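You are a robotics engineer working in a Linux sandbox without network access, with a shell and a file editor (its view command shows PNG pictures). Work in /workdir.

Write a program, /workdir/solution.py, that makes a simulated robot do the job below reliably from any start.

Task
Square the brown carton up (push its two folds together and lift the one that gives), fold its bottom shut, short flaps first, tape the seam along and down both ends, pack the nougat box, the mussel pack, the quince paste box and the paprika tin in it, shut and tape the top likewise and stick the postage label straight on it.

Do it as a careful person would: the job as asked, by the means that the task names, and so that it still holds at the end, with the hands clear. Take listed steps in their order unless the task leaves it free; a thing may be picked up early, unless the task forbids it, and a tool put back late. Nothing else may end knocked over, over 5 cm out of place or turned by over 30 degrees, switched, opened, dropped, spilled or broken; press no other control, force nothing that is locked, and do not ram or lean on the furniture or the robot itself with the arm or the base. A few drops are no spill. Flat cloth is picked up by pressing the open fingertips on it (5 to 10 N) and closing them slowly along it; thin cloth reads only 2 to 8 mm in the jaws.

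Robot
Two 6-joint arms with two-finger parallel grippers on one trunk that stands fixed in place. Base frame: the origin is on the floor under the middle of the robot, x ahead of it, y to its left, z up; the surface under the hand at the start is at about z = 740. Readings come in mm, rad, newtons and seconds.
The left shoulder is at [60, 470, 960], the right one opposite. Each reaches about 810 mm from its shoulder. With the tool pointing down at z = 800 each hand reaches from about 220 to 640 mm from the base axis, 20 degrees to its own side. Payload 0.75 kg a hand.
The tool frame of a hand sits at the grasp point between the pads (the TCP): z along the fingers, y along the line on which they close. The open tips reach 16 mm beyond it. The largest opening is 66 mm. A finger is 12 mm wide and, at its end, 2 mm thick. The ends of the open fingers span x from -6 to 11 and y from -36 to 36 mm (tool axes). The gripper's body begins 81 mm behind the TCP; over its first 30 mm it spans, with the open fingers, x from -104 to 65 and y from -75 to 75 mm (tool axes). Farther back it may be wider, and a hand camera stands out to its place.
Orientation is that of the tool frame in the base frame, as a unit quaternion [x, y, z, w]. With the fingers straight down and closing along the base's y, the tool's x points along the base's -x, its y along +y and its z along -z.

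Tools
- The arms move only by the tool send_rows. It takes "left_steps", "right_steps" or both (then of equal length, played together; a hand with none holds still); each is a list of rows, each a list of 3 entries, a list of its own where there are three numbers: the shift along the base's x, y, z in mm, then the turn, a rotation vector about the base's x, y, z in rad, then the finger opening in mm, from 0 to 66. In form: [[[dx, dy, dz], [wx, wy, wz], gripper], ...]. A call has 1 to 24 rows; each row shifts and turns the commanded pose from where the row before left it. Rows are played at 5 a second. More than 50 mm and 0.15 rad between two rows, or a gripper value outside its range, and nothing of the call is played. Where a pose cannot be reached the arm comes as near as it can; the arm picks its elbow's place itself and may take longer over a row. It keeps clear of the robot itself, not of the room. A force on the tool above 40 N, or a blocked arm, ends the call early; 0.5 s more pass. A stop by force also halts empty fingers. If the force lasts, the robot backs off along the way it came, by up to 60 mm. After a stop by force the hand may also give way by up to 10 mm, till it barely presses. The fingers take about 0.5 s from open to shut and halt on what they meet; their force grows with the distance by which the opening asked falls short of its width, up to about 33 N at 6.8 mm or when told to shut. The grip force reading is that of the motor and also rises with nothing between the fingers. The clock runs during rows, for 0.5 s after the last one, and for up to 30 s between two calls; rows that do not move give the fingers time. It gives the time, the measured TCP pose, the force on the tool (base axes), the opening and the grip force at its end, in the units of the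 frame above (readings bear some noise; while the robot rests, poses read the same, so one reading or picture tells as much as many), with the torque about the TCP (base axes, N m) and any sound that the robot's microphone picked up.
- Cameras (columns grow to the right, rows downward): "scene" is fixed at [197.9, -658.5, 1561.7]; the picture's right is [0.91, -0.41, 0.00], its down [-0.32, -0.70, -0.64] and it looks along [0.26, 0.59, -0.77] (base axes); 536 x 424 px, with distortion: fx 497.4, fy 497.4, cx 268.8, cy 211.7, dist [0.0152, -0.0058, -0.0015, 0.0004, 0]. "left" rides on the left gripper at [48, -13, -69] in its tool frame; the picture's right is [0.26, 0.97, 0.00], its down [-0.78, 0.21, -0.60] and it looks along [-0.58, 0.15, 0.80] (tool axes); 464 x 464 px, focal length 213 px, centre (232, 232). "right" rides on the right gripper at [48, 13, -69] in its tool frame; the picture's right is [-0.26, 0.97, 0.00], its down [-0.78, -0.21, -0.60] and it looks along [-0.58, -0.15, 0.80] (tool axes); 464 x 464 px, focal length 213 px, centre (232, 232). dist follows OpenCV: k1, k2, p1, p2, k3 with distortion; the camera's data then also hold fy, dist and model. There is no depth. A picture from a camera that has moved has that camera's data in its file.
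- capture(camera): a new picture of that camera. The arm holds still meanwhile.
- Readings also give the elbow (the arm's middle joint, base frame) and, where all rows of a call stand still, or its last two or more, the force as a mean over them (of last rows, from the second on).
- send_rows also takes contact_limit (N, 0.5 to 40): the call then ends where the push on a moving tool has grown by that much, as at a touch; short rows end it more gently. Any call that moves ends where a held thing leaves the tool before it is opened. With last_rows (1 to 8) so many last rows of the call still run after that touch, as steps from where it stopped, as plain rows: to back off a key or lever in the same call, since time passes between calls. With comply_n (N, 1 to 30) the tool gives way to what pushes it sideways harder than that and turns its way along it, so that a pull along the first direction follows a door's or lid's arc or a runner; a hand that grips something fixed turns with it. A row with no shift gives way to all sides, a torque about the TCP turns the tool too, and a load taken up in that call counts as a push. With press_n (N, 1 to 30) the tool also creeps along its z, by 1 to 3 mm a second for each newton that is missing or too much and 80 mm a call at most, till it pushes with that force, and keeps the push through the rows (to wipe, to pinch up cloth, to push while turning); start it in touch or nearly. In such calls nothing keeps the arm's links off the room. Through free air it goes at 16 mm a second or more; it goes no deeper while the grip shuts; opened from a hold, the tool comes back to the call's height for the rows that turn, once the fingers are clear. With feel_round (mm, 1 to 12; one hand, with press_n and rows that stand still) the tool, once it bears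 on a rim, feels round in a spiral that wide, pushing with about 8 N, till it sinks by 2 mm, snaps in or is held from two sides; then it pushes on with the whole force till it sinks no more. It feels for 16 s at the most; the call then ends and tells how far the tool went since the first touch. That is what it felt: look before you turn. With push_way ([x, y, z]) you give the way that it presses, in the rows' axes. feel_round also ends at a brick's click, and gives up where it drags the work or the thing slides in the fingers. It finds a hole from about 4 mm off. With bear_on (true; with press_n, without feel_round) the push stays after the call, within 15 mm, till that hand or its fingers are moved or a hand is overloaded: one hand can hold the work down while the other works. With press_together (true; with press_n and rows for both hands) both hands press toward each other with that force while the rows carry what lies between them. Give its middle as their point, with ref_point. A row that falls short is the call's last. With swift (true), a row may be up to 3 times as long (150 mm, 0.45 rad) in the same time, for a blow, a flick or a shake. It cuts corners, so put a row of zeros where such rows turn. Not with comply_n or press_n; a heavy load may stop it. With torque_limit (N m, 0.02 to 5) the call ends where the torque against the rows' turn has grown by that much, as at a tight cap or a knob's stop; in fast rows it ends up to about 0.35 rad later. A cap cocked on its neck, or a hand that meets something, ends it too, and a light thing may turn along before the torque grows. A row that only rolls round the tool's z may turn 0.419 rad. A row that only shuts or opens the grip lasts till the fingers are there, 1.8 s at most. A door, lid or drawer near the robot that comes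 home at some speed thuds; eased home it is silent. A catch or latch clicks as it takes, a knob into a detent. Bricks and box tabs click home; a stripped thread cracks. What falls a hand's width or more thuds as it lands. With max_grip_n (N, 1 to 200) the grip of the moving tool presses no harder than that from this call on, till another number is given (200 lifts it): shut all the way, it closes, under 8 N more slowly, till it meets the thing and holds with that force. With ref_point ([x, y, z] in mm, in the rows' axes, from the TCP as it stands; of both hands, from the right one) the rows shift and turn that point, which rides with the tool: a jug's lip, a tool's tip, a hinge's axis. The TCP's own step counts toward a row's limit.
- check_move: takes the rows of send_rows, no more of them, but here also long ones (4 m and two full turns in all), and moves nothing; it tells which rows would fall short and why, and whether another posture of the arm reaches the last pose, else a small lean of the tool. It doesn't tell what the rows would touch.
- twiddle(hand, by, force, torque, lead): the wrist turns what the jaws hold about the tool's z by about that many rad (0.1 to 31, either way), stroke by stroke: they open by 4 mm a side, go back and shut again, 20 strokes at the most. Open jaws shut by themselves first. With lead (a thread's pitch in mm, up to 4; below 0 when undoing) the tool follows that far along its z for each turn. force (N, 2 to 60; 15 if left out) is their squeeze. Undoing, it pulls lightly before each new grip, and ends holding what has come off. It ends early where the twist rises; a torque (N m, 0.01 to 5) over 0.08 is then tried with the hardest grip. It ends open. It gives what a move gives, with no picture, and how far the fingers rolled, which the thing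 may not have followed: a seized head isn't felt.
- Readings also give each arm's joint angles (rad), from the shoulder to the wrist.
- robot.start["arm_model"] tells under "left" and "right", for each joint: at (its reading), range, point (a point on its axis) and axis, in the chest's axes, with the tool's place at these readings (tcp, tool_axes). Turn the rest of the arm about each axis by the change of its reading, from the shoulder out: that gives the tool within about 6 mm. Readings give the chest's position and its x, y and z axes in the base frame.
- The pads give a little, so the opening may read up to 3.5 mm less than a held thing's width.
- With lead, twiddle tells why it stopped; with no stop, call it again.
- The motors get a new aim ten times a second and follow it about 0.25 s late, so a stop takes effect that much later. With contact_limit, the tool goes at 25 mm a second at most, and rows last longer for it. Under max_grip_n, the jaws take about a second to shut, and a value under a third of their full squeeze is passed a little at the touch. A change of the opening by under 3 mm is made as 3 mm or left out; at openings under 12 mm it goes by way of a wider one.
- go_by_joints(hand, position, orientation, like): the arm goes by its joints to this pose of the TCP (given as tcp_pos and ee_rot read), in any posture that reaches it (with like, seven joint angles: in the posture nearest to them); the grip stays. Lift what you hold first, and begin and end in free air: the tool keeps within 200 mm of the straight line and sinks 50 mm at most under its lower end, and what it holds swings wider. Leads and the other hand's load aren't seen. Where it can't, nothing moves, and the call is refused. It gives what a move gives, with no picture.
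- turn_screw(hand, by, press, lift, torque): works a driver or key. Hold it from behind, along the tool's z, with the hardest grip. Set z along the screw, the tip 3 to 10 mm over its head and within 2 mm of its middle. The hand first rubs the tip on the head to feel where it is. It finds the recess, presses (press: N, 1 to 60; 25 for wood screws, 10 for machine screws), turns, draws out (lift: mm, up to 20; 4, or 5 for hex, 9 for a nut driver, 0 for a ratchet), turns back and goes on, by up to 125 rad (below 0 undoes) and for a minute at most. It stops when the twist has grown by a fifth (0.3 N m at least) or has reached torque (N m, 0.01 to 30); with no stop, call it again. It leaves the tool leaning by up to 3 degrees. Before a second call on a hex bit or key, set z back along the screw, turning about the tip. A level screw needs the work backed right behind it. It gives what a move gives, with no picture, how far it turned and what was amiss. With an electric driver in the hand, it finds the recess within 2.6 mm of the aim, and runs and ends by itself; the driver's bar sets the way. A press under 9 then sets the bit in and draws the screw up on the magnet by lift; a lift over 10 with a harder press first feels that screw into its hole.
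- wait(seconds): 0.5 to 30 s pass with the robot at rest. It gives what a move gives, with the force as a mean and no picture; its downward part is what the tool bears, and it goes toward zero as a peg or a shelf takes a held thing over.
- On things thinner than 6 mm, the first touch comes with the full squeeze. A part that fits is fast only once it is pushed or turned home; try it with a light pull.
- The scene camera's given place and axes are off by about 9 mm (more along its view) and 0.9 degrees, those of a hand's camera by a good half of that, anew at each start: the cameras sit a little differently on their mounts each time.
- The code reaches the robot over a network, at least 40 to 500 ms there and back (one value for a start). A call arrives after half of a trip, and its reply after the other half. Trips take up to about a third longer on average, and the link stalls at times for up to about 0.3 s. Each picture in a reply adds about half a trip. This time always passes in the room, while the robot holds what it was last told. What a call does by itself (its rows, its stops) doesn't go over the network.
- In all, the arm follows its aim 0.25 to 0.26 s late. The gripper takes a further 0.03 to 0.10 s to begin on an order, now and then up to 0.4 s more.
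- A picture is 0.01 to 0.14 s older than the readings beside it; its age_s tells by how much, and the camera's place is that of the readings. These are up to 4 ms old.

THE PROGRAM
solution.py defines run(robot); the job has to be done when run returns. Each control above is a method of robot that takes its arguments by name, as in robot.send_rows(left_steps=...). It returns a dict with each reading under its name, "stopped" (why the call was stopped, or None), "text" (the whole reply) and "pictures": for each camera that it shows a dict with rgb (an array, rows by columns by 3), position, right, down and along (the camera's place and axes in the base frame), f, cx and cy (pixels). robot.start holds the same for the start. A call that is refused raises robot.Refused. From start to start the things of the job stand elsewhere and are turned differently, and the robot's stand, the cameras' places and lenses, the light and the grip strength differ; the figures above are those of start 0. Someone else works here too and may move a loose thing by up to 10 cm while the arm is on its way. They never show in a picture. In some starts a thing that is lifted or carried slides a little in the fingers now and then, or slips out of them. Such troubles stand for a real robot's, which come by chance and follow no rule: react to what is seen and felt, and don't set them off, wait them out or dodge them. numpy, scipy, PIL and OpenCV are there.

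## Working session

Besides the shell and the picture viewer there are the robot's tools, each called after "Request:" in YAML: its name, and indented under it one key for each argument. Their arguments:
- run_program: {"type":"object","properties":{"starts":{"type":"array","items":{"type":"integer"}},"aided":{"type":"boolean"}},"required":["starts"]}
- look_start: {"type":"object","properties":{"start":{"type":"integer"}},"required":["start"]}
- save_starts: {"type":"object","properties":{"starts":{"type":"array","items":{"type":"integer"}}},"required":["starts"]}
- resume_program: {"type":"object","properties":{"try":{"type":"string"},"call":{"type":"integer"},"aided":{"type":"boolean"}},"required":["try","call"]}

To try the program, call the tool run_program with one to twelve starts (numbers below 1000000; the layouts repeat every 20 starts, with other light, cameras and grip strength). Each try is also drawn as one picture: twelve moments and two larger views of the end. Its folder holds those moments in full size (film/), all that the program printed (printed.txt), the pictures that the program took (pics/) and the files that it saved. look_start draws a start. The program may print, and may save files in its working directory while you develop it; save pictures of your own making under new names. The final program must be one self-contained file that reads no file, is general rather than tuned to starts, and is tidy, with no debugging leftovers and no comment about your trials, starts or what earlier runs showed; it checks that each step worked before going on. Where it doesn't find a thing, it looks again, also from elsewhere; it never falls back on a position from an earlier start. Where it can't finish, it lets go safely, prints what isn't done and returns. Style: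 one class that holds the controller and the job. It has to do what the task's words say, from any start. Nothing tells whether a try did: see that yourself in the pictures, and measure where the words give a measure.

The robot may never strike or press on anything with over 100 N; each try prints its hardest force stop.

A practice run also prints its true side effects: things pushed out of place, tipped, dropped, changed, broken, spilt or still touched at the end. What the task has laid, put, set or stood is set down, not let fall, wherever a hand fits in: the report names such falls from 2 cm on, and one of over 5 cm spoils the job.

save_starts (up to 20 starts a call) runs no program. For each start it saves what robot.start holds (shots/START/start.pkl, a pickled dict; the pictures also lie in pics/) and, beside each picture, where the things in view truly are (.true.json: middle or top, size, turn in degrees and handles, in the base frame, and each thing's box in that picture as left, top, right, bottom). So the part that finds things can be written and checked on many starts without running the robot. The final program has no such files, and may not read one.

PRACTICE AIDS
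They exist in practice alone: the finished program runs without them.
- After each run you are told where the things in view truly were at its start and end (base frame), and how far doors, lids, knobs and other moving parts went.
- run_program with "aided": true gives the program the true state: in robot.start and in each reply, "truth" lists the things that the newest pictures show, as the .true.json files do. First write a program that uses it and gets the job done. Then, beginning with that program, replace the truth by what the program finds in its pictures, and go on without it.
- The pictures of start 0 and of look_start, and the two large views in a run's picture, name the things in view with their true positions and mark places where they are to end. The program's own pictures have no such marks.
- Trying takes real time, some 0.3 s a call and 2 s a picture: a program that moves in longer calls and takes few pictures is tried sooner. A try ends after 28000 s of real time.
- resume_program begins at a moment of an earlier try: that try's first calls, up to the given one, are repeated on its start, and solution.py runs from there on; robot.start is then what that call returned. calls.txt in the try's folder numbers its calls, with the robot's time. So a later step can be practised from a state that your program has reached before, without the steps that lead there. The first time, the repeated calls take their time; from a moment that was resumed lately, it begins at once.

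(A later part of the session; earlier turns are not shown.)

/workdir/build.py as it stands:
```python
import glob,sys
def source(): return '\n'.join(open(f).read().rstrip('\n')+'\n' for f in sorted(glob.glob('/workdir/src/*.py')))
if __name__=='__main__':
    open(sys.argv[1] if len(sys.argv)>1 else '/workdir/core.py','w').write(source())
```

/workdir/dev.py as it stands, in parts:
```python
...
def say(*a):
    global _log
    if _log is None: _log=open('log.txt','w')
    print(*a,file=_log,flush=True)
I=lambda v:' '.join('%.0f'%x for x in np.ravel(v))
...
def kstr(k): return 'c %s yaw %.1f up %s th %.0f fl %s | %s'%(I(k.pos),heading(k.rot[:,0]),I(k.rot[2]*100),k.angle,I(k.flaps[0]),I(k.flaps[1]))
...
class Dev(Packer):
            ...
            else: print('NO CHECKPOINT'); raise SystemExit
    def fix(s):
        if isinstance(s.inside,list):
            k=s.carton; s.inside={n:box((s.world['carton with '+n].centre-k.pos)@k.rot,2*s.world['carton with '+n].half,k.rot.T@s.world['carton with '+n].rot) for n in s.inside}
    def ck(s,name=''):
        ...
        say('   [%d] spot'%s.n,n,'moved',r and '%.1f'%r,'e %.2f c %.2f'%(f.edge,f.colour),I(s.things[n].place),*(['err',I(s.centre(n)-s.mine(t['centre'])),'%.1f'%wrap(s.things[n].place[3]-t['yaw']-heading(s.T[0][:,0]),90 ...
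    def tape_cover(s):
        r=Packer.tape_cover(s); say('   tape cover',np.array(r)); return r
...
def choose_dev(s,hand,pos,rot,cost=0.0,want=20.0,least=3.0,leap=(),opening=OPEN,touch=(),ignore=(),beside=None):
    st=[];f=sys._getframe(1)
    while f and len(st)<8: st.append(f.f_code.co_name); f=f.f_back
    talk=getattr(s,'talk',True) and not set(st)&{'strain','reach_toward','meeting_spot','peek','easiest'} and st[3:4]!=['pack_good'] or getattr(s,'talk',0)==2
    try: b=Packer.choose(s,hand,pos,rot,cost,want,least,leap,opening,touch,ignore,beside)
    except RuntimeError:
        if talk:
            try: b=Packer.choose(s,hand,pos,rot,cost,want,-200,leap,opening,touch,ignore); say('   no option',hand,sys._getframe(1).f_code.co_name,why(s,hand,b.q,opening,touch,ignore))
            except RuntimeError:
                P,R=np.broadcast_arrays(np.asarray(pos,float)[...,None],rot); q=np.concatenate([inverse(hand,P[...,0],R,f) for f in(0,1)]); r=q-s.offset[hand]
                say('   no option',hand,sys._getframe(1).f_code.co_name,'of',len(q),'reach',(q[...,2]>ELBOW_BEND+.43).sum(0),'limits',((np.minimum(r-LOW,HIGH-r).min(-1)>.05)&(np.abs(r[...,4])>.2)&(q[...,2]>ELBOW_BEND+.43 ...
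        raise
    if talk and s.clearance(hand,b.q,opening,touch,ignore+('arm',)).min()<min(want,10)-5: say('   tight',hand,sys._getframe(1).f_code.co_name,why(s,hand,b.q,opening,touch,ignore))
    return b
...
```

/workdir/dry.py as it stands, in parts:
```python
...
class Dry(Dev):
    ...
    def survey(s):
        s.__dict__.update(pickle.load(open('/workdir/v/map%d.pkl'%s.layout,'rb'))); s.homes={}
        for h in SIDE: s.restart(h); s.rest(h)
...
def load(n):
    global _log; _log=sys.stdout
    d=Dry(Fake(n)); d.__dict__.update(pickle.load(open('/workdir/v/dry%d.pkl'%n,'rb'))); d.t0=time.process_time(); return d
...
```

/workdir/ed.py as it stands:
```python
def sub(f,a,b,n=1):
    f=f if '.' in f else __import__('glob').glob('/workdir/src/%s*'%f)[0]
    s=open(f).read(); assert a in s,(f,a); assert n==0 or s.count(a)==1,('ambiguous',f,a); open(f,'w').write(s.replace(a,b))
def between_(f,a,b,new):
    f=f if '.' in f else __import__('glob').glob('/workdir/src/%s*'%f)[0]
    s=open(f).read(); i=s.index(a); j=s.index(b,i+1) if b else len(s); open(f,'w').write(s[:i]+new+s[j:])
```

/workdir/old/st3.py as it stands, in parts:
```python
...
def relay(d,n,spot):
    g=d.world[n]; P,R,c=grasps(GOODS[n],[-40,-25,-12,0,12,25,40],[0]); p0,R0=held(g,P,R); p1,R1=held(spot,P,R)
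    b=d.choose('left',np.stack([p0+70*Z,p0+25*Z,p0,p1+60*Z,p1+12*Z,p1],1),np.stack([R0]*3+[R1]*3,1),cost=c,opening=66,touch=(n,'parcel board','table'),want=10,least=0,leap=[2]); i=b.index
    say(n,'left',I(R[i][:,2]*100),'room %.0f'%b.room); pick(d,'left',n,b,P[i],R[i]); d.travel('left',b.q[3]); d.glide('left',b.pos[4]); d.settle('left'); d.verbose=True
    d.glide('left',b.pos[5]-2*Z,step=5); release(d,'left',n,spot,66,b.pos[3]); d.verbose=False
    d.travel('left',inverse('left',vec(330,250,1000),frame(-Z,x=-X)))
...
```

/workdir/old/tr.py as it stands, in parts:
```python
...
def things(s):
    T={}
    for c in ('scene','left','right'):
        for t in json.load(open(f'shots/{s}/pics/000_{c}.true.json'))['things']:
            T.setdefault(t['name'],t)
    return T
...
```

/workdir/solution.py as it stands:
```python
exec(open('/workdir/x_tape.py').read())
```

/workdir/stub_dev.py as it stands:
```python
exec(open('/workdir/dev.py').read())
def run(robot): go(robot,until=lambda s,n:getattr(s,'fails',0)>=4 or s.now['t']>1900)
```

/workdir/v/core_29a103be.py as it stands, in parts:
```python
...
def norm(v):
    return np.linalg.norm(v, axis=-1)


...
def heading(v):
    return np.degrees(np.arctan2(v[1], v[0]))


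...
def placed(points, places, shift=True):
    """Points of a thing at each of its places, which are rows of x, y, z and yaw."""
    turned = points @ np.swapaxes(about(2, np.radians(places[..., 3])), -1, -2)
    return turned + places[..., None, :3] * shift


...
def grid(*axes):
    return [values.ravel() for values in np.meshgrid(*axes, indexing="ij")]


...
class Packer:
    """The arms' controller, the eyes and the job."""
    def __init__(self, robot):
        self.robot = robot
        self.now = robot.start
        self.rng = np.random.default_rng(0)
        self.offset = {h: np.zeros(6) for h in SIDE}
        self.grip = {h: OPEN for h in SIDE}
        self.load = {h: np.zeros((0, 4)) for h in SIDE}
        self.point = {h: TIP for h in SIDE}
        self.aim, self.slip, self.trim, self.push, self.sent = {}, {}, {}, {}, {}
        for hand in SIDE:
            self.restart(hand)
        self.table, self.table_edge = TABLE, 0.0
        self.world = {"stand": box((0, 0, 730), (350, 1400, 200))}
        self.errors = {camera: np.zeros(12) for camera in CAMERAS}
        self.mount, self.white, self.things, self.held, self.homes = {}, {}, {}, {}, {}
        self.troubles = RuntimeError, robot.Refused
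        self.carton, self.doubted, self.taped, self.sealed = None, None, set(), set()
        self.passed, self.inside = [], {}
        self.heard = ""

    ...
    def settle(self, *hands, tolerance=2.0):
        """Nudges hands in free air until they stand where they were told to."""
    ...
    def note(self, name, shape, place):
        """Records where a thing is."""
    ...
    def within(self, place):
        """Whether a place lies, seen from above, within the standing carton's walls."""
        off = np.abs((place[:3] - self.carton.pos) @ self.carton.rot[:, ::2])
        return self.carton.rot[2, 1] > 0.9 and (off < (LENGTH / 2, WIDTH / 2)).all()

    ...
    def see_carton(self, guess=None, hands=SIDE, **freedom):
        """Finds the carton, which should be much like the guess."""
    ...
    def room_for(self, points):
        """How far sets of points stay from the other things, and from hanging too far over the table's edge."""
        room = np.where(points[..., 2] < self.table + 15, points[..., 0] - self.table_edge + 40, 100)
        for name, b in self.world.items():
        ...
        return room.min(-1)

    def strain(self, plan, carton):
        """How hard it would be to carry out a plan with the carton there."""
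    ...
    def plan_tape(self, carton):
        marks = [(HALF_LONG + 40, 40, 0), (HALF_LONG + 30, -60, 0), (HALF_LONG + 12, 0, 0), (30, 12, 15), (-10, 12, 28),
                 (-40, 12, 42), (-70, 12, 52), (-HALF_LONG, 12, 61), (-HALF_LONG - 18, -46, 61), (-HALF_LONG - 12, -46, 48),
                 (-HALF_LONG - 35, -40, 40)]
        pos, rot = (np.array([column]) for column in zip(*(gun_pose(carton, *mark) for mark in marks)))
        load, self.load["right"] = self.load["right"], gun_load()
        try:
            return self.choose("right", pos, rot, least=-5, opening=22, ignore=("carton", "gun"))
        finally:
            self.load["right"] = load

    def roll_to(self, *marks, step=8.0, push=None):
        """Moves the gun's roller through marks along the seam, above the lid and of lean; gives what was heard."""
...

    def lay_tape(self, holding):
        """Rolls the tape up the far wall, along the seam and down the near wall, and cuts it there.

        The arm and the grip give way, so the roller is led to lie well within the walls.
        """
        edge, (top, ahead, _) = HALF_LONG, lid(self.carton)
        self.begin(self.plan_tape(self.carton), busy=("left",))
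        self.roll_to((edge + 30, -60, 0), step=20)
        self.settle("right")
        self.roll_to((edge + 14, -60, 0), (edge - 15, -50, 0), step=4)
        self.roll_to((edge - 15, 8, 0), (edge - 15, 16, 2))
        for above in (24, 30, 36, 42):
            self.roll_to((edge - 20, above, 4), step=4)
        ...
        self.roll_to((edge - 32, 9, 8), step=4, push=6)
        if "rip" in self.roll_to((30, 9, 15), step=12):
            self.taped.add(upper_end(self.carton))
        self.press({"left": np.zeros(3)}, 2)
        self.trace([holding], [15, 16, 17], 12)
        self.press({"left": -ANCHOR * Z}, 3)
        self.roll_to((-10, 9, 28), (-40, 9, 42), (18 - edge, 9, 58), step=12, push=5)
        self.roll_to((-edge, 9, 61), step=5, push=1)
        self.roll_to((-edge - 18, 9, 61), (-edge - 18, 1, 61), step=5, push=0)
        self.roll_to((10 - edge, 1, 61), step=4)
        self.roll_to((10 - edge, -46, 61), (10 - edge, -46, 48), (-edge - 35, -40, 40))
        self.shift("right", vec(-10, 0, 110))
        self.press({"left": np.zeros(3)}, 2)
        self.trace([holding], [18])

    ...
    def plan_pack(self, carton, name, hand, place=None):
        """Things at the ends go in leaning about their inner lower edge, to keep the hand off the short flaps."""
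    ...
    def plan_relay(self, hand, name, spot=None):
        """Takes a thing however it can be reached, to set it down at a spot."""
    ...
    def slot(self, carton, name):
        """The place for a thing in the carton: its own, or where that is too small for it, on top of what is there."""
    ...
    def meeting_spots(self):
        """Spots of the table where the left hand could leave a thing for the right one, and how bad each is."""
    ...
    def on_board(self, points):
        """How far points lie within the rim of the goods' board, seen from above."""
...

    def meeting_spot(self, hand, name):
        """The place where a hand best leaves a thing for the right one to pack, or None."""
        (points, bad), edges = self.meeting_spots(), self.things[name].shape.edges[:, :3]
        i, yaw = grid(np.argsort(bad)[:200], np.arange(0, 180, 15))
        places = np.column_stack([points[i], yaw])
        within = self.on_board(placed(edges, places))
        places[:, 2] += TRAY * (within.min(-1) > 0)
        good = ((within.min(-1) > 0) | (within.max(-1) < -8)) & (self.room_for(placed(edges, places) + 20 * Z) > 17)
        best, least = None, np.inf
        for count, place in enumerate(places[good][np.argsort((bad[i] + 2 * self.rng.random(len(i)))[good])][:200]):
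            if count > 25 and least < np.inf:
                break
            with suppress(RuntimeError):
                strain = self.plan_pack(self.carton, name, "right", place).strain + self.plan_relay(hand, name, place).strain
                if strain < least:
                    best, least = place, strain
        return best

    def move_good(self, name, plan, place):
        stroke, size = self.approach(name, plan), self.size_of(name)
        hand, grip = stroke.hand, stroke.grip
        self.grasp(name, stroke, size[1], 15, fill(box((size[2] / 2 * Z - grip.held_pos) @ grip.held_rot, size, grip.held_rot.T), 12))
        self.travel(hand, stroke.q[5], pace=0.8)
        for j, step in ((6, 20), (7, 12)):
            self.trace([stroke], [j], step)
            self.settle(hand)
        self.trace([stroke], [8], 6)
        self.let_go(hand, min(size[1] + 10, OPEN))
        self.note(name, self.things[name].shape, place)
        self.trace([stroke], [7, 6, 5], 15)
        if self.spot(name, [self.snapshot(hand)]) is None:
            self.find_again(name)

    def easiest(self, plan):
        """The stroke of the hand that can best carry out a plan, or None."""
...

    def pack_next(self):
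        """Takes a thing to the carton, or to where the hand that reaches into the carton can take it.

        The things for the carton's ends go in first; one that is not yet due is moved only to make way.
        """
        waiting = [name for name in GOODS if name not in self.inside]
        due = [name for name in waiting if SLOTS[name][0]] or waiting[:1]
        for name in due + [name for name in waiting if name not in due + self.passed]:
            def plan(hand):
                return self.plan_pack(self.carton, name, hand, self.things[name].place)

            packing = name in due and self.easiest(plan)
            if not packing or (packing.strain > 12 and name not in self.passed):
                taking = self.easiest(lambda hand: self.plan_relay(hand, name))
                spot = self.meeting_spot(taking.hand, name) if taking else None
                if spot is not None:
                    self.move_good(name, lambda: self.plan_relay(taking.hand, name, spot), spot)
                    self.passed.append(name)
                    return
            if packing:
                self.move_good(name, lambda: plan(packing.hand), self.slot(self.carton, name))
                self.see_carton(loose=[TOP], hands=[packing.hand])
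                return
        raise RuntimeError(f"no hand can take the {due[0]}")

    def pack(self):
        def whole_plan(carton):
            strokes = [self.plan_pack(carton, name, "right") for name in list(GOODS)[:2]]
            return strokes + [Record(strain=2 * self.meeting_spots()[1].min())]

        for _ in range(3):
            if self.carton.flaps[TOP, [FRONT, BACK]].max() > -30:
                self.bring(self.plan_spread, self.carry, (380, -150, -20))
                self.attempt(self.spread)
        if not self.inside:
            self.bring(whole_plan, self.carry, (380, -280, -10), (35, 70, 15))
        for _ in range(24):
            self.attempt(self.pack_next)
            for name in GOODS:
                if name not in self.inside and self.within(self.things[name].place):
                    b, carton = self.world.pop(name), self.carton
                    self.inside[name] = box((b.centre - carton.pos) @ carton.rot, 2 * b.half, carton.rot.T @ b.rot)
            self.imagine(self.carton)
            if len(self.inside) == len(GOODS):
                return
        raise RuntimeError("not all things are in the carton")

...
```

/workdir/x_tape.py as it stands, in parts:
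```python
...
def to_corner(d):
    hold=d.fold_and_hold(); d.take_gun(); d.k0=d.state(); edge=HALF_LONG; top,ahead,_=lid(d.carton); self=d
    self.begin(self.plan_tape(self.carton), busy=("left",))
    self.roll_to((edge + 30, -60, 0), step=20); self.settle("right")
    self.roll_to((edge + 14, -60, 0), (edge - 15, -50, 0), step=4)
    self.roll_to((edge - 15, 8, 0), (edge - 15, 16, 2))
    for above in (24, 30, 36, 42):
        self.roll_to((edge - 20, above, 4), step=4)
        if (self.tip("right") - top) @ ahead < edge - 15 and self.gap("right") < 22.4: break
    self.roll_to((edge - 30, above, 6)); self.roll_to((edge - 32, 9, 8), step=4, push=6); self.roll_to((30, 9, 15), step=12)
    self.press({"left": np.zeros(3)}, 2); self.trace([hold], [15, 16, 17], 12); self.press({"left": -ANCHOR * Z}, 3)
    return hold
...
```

```bash
cd /workdir; cut -c1-200 runs/099_start100/log.txt | tail -18
```

```text
   [657] spot gun moved 5.7 e 0.65 c 0.53 437 -584 775 1 err 0 0 -0 -0.3 tilt 0
      true c 384 -188 787 yaw 163.0 up -0 100 -0 th 89 fl 90 90 90 90 | 91 94 88 96
  [671] ! heard rip, snap, rip, rip
   -91 9 58         enc -91 -4 3 F 7 -8 3 gap 22.4 | true -77 5 11 lean 63 side 2.7 rip, rip, rip, rip
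   -109 9 61        enc -109 -5 2 F 7 -7 -0 gap 22.4 | true -96 4 10 lean 65 side 2.3 
   -127 -9 61       enc -130 -6 -19 F -1 0 2 gap 21.6 | true -124 2 -20 lean 61 side 1.9 
   -113 -9 61       enc -124 -1 -20 F -16 6 -7 gap 21.9 | true -123 3 -27 lean 58 side 1.6 rip
   -103 -9 61       enc -118 1 -20 F -16 5 -6 gap 22.4 | true -122 3 -32 lean 55 side 1.4 
   -103 -20 61      enc -117 3 -30 F -10 -2 4 gap 22.4 | true -123 5 -45 lean 54 side 1.8 rip
  [693] ! heard snap, rip
   -103 -33 61      enc -116 3 -43 F -9 -1 4 gap 22.4 | true -122 6 -57 lean 55 side 2.0 snap, rip
   -103 -46 61      enc -116 2 -56 F -8 -0 4 gap 22.4 | true -122 5 -70 lean 54 side 1.8 rip
   -99 -46 54       enc -113 1 -57 F -13 6 -8 gap 22.7 | true -124 3 -72 lean 46 side 1.4 
   -99 -46 48       enc -111 -1 -57 F -12 8 -9 gap 22.7 | true -122 2 -71 lean 41 side 1.3 
   -144 -40 40      enc -145 -7 -49 F 0 1 -12 gap 22.7 | true -159 -2 -62 lean 35 side 0.5 
      true c 384 -188 787 yaw 162.9 up 0 100 0 th 89 fl 90 90 90 90 | 90 92 90 92
  [705] ! heard snap
   tape cover [1. 1. 1. 1.]
```

```bash
cd /workdir; export OMP_NUM_THREADS=1 OPENBLAS_NUM_THREADS=1; python3 - <<'E'
from ed import *
sub('60','''        self.roll_to((-edge - 18, 9, 61), (-edge - 18, 1, 61), step=5, push=0)
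        self.roll_to((10 - edge, 1, 61), step=4)
        self.roll_to((10 - edge, -46, 61), (10 - edge, -46, 48), (-edge - 35, -40, 40))
''','''        self.roll_to((-edge - 18, 9, 61), (-edge - 18, -10, 61), step=5, push=0)
        self.roll_to((7 - edge, -10, 61), step=4)
        self.roll_to((7 - edge, -34, 61), (10 - edge, -34, 48), (-edge - 35, -30, 40))
''')
sub('60','''(-HALF_LONG - 18, -46, 61), (-HALF_LONG - 12, -46, 48),
                 (-HALF_LONG - 35, -40, 40)]''','''(-HALF_LONG - 18, -38, 61), (-HALF_LONG - 12, -38, 48),
                 (-HALF_LONG - 35, -34, 40)]''')
sub('60','''        self.roll_to((edge + 30, -60, 0), step=20)
        self.settle("right")
        self.roll_to((edge + 14, -60, 0), (edge - 15, -50, 0), step=4)''','''        self.roll_to((edge + 30, -57, 0), step=20)
        self.settle("right")
        self.roll_to((edge + 14, -57, 0), (edge - 15, -47, 0), step=4)''')
sub('60','''        The arm and the grip give way, so the roller is led to lie well within the walls.
''','''        The arm and the grip give way, so the roller is led to lie well within the walls. It meets
        the near wall below the flap's crease, where it would catch.
''')
E
cp stub_dev.py solution.py
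cat > t11.py <<'E'
exec(open('/workdir/dry.py').read().split("if __name__")[0])
d=load(11); d.talk=2
print(kstr(d.carton),d.inside.keys(),d.passed,d.table_edge)
for n in d.things: print(n,I(d.things[n].place))
for n in('board of goods','feeder','leaflet','basin'): b=d.world.get(n); print(n,b and (I(b.centre),'%.0f'%heading(b.rot[:,0])))
name='nougat box'
for h in SIDE:
    for nm,f in (('pack',lambda:d.plan_pack(d.carton,name,h,d.things[name].place)),('relay',lambda:d.plan_relay(h,name))):
        try: print(h,nm,f().strain)
        except RuntimeError as e: print(h,nm,e)
p,b=d.meeting_spots(); i=np.argsort(b)[:5]; print(p[i],b[i])
E
python3 t11.py; sed -n '/layout 11/,/layout 16/p' v/dry_a.txt | sed -n '/packing it/,$p' | cut -c1-200
```

```text
c 417 -287 789 yaw -173.5 up -0 100 0 th 90 fl 90 90 90 90 | -52 0 -52 0 dict_keys(['mussel pack']) ['mussel pack', 'quince paste box', 'paprika tin'] 307.4
nougat box 654 75 747 92
mussel pack 482 -280 746 97
quince paste box 352 -80 739 105
paprika tin 427 -65 739 90
label 454 60 822 180
gun 496 -472 776 -4
board of goods ('528 110 743', '90')
feeder ('428 60 784', '180')
leaflet ('843 -191 866', '1')
basin ('817 210 776', '-1')
   no option left plan_move of 800 reach [0 0 0 0 0 0 0 0 0] limits [0 0 0 0 0 0 0 0 0]
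left pack the left hand cannot get there
left relay 11.752651236628319
   no option right plan_move of 800 reach [  0   0   0   0   0 800 800 800 800] limits [  0   0   0   0   0 580 612 640 640]
right pack the right hand cannot get there
   no option right plan_move of 972 reach [0 0 0 0 0] limits [0 0 0 0 0]
right relay the right hand cannot get there
[[352.4 -65.  739. ]
 [367.4 -65.  739. ]
 [352.4 -50.  739. ]
 [367.4 -50.  739. ]
 [382.4 -50.  739. ]] [13.06 13.74 13.84 13.89 13.94]
== packing it t 454
  place 427 -147 -23 strain 5.1 now 410 -180 -21 strain 8.2 (3 s)
CK carry 427 -147 t 454 cpu 28
CK spread  t 474 cpu 28
  place 417 -287 7 strain 17.2 now 427 -147 -23 strain 38.9 (11 s)
CK carry 417 -287 t 505 cpu 40
CK pack_next  t 527 cpu 40
   tight left plan_move paprika tin -4 @2 (51 -13 -84); feeder -1 @8 (34 -13 -84)
   tight left plan_move paprika tin -4 @2 (51 -13 -84); feeder -1 @8 (34 -13 -84)
CK pack_next  t 553 cpu 45
CK pack_next  t 590 cpu 45
CK pack_next  t 614 cpu 47
CK pack_next  t 638 cpu 49
GAVE UP no hand can take the nougat box @ pack_next:2324 < pack:2338
Stopped, as no hand can take the nougat box. Not done: packing it, shutting and taping its top, sticking the label on.
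end t 647 calls 334 cpu 68
######## layout 16
```

```bash
cd /workdir; export OMP_NUM_THREADS=1 OPENBLAS_NUM_THREADS=1; cat > t11.py <<'E'
exec(open('/workdir/dry.py').read().split("if __name__")[0])
d=load(11); d.talk=0
m=pickle.load(open('v/map11.pkl','rb'))
for n in GOODS: print(n,I(m['things'][n].place))
name='nougat box'
def test():
    (points, bad), edges = d.meeting_spots(), d.things[name].shape.edges[:, :3]
    i, yaw = grid(np.argsort(bad)[:200], np.arange(0, 180, 15))
    places = np.column_stack([points[i], yaw]); within = d.on_board(placed(edges, places)); places[:, 2] += TRAY * (within.min(-1) > 0)
    good = ((within.min(-1) > 0) | (within.max(-1) < -8)) & (d.room_for(placed(edges, places) + 20 * Z) > 17)
    print('good',good.sum())
    try: print('take',d.plan_relay('left',name).strain)
    except RuntimeError: print('no take')
    for p in places[good][::max(1,good.sum()//25)]:
        o=[]
        for f in (lambda:d.plan_pack(d.carton,name,'right',p),lambda:d.plan_relay('left',name,p)):
            try: o.append('%.0f'%f().strain)
            except RuntimeError: o.append('-')
        print(I(p),o,end=' | ')
    print()
test()
d.note('paprika tin',m['things']['paprika tin'].shape,m['things']['paprika tin'].place); test()
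d.note('quince paste box',m['things']['quince paste box'].shape,m['things']['quince paste box'].place); test()
E
python3 t11.py; ls shots/11/pics
```

```text
nougat box 654 75 747 92
mussel pack 569 60 747 88
quince paste box 468 185 747 177
paprika tin 588 185 747 97
good 216
take 11.752651236628319
532 -65 739 0 ['-', '-'] | 547 -80 739 15 ['13', '-'] | 532 -95 739 75 ['12', '-'] | 547 -95 739 15 ['12', '-'] | 547 -95 739 135 ['-', '-'] | 517 -95 739 105 ['11', '-'] | 517 190 747 0 ['-', '-'] | 532 -110 739 105 ['-', '-'] | 547 -110 739 30 ['9', '-'] | 547 -110 739 150 ['-', '-'] | 517 -110 739 105 ['-', '-'] | 442 175 747 0 ['-', '-'] | 547 -125 739 105 ['-', '-'] | 457 175 747 0 ['-', '-'] | 532 -125 739 0 ['11', '-'] | 532 -125 739 120 ['-', '-'] | 517 175 747 0 ['-', '-'] | 517 -125 739 105 ['-', '-'] | 487 -125 739 45 ['-', '-'] | 397 -155 739 15 ['-', '-'] | 412 -155 739 15 ['-', '-'] | 547 -140 739 105 ['-', '-'] | 532 145 747 90 ['-', '12'] | 352 -170 739 0 ['-', '-'] | 472 -140 739 30 ['-', '-'] | 547 115 747 105 ['-', '13'] | 517 160 747 135 ['-', '-'] | 
good 418
no take
472 -80 739 0 ['-', '-'] | 457 -95 739 105 ['10', '-'] | 442 -95 739 75 ['8', '-'] | 487 -95 739 120 ['12', '-'] | 547 -65 739 0 ['-', '-'] | 472 -110 739 45 ['-', '-'] | 502 -95 739 105 ['-', '-'] | 487 -110 739 60 ['10', '-'] | 442 -110 739 105 ['-', '-'] | 532 -95 739 15 ['9', '-'] | 502 -110 739 60 ['12', '-'] | 547 -95 739 120 ['-', '-'] | 442 -125 739 90 ['-', '-'] | 517 -110 739 30 ['9', '-'] | 532 -110 739 90 ['12', '-'] | 547 -110 739 150 ['-', '-'] | 442 175 747 0 ['-', '-'] | 547 -125 739 45 ['-', '-'] | 427 -140 739 30 ['-', '-'] | 532 -125 739 150 ['-', '-'] | 457 -140 739 15 ['-', '-'] | 472 -140 739 105 ['-', '-'] | 547 -140 739 75 ['-', '-'] | 487 -140 739 30 ['-', '-'] | 367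 -170 739 15 ['-', '-'] | 502 -140 739 15 ['-', '-'] | 442 -155 739 75 ['-', '-'] | 
good 993
no take
352 -80 739 0 ['7', '-'] | 352 -95 739 30 ['-', '-'] | 382 -95 739 15 ['-', '-'] | 442 -65 739 165 ['7', '-'] | 367 -110 739 105 ['-', '-'] | 442 -95 739 15 ['-', '-'] | 487 -80 739 0 ['-', '-'] | 472 -95 739 150 ['-', '-'] | 382 -125 739 60 ['-', '-'] | 397 -125 739 0 ['-', '-'] | 412 -125 739 45 ['-', '-'] | 502 -95 739 90 ['12', '-'] | 547 -80 739 30 ['13', '-'] | 517 -95 739 150 ['-', '-'] | 502 -110 739 15 ['-', '-'] | 472 -125 739 60 ['-', '-'] | 532 -110 739 105 ['-', '-'] | 352 -155 739 150 ['-', '-'] | 547 -125 739 15 ['9', '-'] | 532 -125 739 60 ['-', '-'] | 397 -155 739 105 ['-', '-'] | 547 -140 739 150 ['-', '-'] | 427 -155 739 150 ['-', '-'] | 442 -155 739 15 ['-', '-'] | 397 -170 739 45 ['-', '-'] | 412 -170 739 90 ['-', '-'] | 
000_left.json
000_left.png
000_left.true.json
000_right.json
000_right.png
000_right.true.json
000_scene.json
000_scene.png
000_scene.true.json
```

```bash
cd /workdir; export OMP_NUM_THREADS=1 OPENBLAS_NUM_THREADS=1; python3 - <<'E'
s=open('t11.py').read()
s=s[:s.index("test()\nd.note")]+'''
d.note('quince paste box',m['things']['quince paste box'].shape,m['things']['quince paste box'].place); del d.world['paprika tin']
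print(d.meeting_spot('left',name)); 
d.note(name,d.things[name].shape,vec(532,145,747,90)); print(d.meeting_spot('left',name))
'''
open('t11b.py','w').write(s)
E
python3 t11b.py
```

```text
nougat box 654 75 747 92
mussel pack 569 60 747 88
quince paste box 468 185 747 177
paprika tin 588 185 747 97
[352.4 -80.  739.  135. ]
[352.4 -65.  739.  120. ]
```

View /workdir/shots/11/pics/000_scene.png

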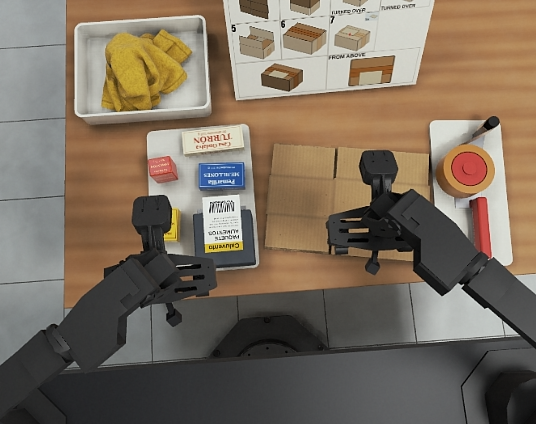

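```bash
cd /workdir; export OMP_NUM_THREADS=1 OPENBLAS_NUM_THREADS=1; python3 - <<'E'
from ed import *
between_('70','''    def meeting_spot(self, hand, name):''','''    def move_good''','''    def best_spot(self, name, points, bad, strain):
        """The place of least strain where a thing lies flat and free at one of the less bad points, or None."""
        edges = self.things[name].shape.edges[:, :3]
        i, yaw = grid(np.argsort(bad)[:200], np.arange(0, 180, 15))
        places = np.column_stack([points[i], yaw])
        within = self.on_board(placed(edges, places))
        places[:, 2] += TRAY * (within.min(-1) > 0)
        good = ((within.min(-1) > 0) | (within.max(-1) < -8)) & (self.room_for(placed(edges, places) + 20 * Z) > 17)
        found = []
        for count, place in enumerate(places[good][np.argsort((bad[i] + 2 * self.rng.random(len(i)))[good])][:200]):
            if count > 25 and found:
                break
            with suppress(RuntimeError):
                found.append((strain(place), count, place))
        return min(found)[2] if found else None

    def meeting_spot(self, hand, name):
        """The place where a hand best leaves a thing for the right one to pack, or None."""
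        return self.best_spot(name, *self.meeting_spots(), lambda place: (
            self.plan_pack(self.carton, name, "right", place).strain + self.plan_relay(hand, name, place).strain))

    def parking_spot(self, hand, name, due):
        """A place on the board where a thing is well away from the one that is due, or None."""
        points = self.meeting_spots()[0]
        points = points[self.on_board(points) > 20]
        return self.best_spot(name, points, -norm(points - self.things[due].place[:3]) / 20,
                              lambda place: self.plan_relay(hand, name, place).strain)

''')
between_('70','''    def pack_next(self):''','''    def pack(self):''','''    def relay(self, name, find_spot):
        """Moves a thing to a spot outside the carton; tells whether there was a way to."""
        taking = self.easiest(lambda hand: self.plan_relay(hand, name))
        spot = find_spot(taking.hand, name) if taking else None
        if spot is not None:
            self.move_good(name, lambda: self.plan_relay(taking.hand, name, spot), spot)
        return spot is not None

    def pack_next(self):
        """Takes a thing to the carton, or to where the hand that reaches into the carton can take it.

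        The things for the carton's ends go in first; one that is not yet due is moved only to make way.
        """
        waiting = [name for name in GOODS if name not in self.inside]
        due = [name for name in waiting if SLOTS[name][0]] or waiting
        for name in due:
            def plan(hand):
                return self.plan_pack(self.carton, name, hand, self.things[name].place)

            packing = self.easiest(plan)
            if (not packing or (packing.strain > 12 and name not in self.passed)) and self.relay(name, self.meeting_spot):
                self.passed.add(name)
                return
            if packing:
                self.move_good(name, lambda: plan(packing.hand), self.slot(self.carton, name))
                self.see_carton(loose=[TOP], hands=[packing.hand])
                return
        others = set(waiting) - self.parked - {due[0]}
        for name in sorted(others, key=lambda other: norm(self.things[other].place[:2] - self.things[due[0]].place[:2])):
            if self.relay(name, lambda hand, name: self.parking_spot(hand, name, due[0])):
                self.parked.add(name)
                return
        raise RuntimeError(f"no hand can take the {due[0]}")

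''')
sub('20','self.passed, self.inside = [], {}','self.passed, self.parked, self.inside = set(), set(), {}')
sub('dry.py',"s.homes={}","s.homes={}; s.passed=set(); s.parked=set()")
sub('dev.py',"    def fix(s):\n","    def fix(s):\n        s.passed=set(s.passed)\n")
sub('dev.py',"'meeting_spot',","'best_spot',")
sub('dev.py',"    def tape_cover(s):","""    def move_good(s,n,plan,place): say('   move',n,I(s.things[n].place),'->',I(place)); return Packer.move_good(s,n,plan,place)
    def tape_cover(s):""")
E
python3 dry.py 11 | sed -n '/packing it/,$p' | cut -c1-200; cat dryall.sh
```

```text
== packing it t 453
  place 427 -147 -23 strain 5.1 now 410 -180 -21 strain 8.2 (3 s)
CK carry 427 -147 t 453 cpu 29
CK spread  t 473 cpu 29
  place 417 -287 7 strain 17.2 now 427 -147 -23 strain 38.9 (12 s)
CK carry 417 -287 t 504 cpu 41
CK pack_next  t 526 cpu 41
   move mussel pack 569 60 747 88 -> 367 -80 739 90
   tight left plan_move paprika tin -4 @2 (51 -13 -84); feeder -1 @8 (34 -13 -84)
   tight left plan_move paprika tin -4 @2 (51 -13 -84); feeder -1 @8 (34 -13 -84)
CK pack_next  t 552 cpu 46
   move mussel pack 367 -80 739 90 -> 482 -280 746 97
CK pack_next  t 589 cpu 47
   move paprika tin 588 185 747 97 -> 547 115 747 90
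CK pack_next  t 611 cpu 48
   move nougat box 654 75 747 92 -> 367 -80 739 135
CK pack_next  t 636 cpu 54
   move nougat box 367 -80 739 135 -> 354 -294 746 97
CK pack_next  t 675 cpu 54
   move quince paste box 468 185 747 177 -> 352 -65 739 150
CK pack_next  t 699 cpu 57
   move quince paste box 352 -65 739 150 -> 414 -259 746 97
   tight right plan_move carton with mussel pack 3 @8 (-6 33 6); carton flap 12 4 @8 (51 13 -84)
   tight right plan_move carton with mussel pack 3 @8 (-6 33 6); carton flap 12 4 @8 (51 13 -84)
CK pack_next  t 739 cpu 57
   move paprika tin 547 115 747 90 -> 352 -80 739 90
CK pack_next  t 763 cpu 59
   move paprika tin 352 -80 739 90 -> 421 -327 746 97
== shutting and taping its top t 798
  place 420 -145 -24 strain 9.5 now 417 -287 7 strain inf (7 s)
CK carry 420 -145 t 798 cpu 66
CK crease 1 t 822 cpu 66
CK crease 3 t 865 cpu 66
CK seal  t 895 cpu 66
== sticking the label on t 1029
  place 407 -119 1 strain 4.9 now 420 -145 -24 strain inf (2 s)
CK drag 407 -119 t 1029 cpu 69
CK lay_label  t 1057 cpu 70
CK dab  t 1094 cpu 70
end t 1179 calls 622 cpu 70
#!/bin/bash
export OMP_NUM_THREADS=1 OPENBLAS_NUM_THREADS=1
cd /workdir; echo ${@:-$(seq 0 19)} | tr ' ' '\n' | xargs -P2 -I{} sh -c 'timeout 400 python3 dry.py {} > v/dry{}.txt 2>&1'
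for n in ${@:-$(seq 0 19)}; do echo "$n: $(grep -h 'GAVE UP\|Error\|^end' v/dry$n.txt | cut -c1-150 | tr '\n' ' ') | $(grep -h '  place' v/dry$n.txt | awk '{printf "%s,%s,%s:%s  ",$2,$3,$4,$6}')"; done
```

```bash
cd /workdir; cat solution.py; python3 build.py /tmp/s.py && python3 -m py_compile /tmp/s.py
```

```text
exec(open('/workdir/dev.py').read())
def run(robot): go(robot,until=lambda s,n:getattr(s,'fails',0)>=4 or s.now['t']>1900)
```

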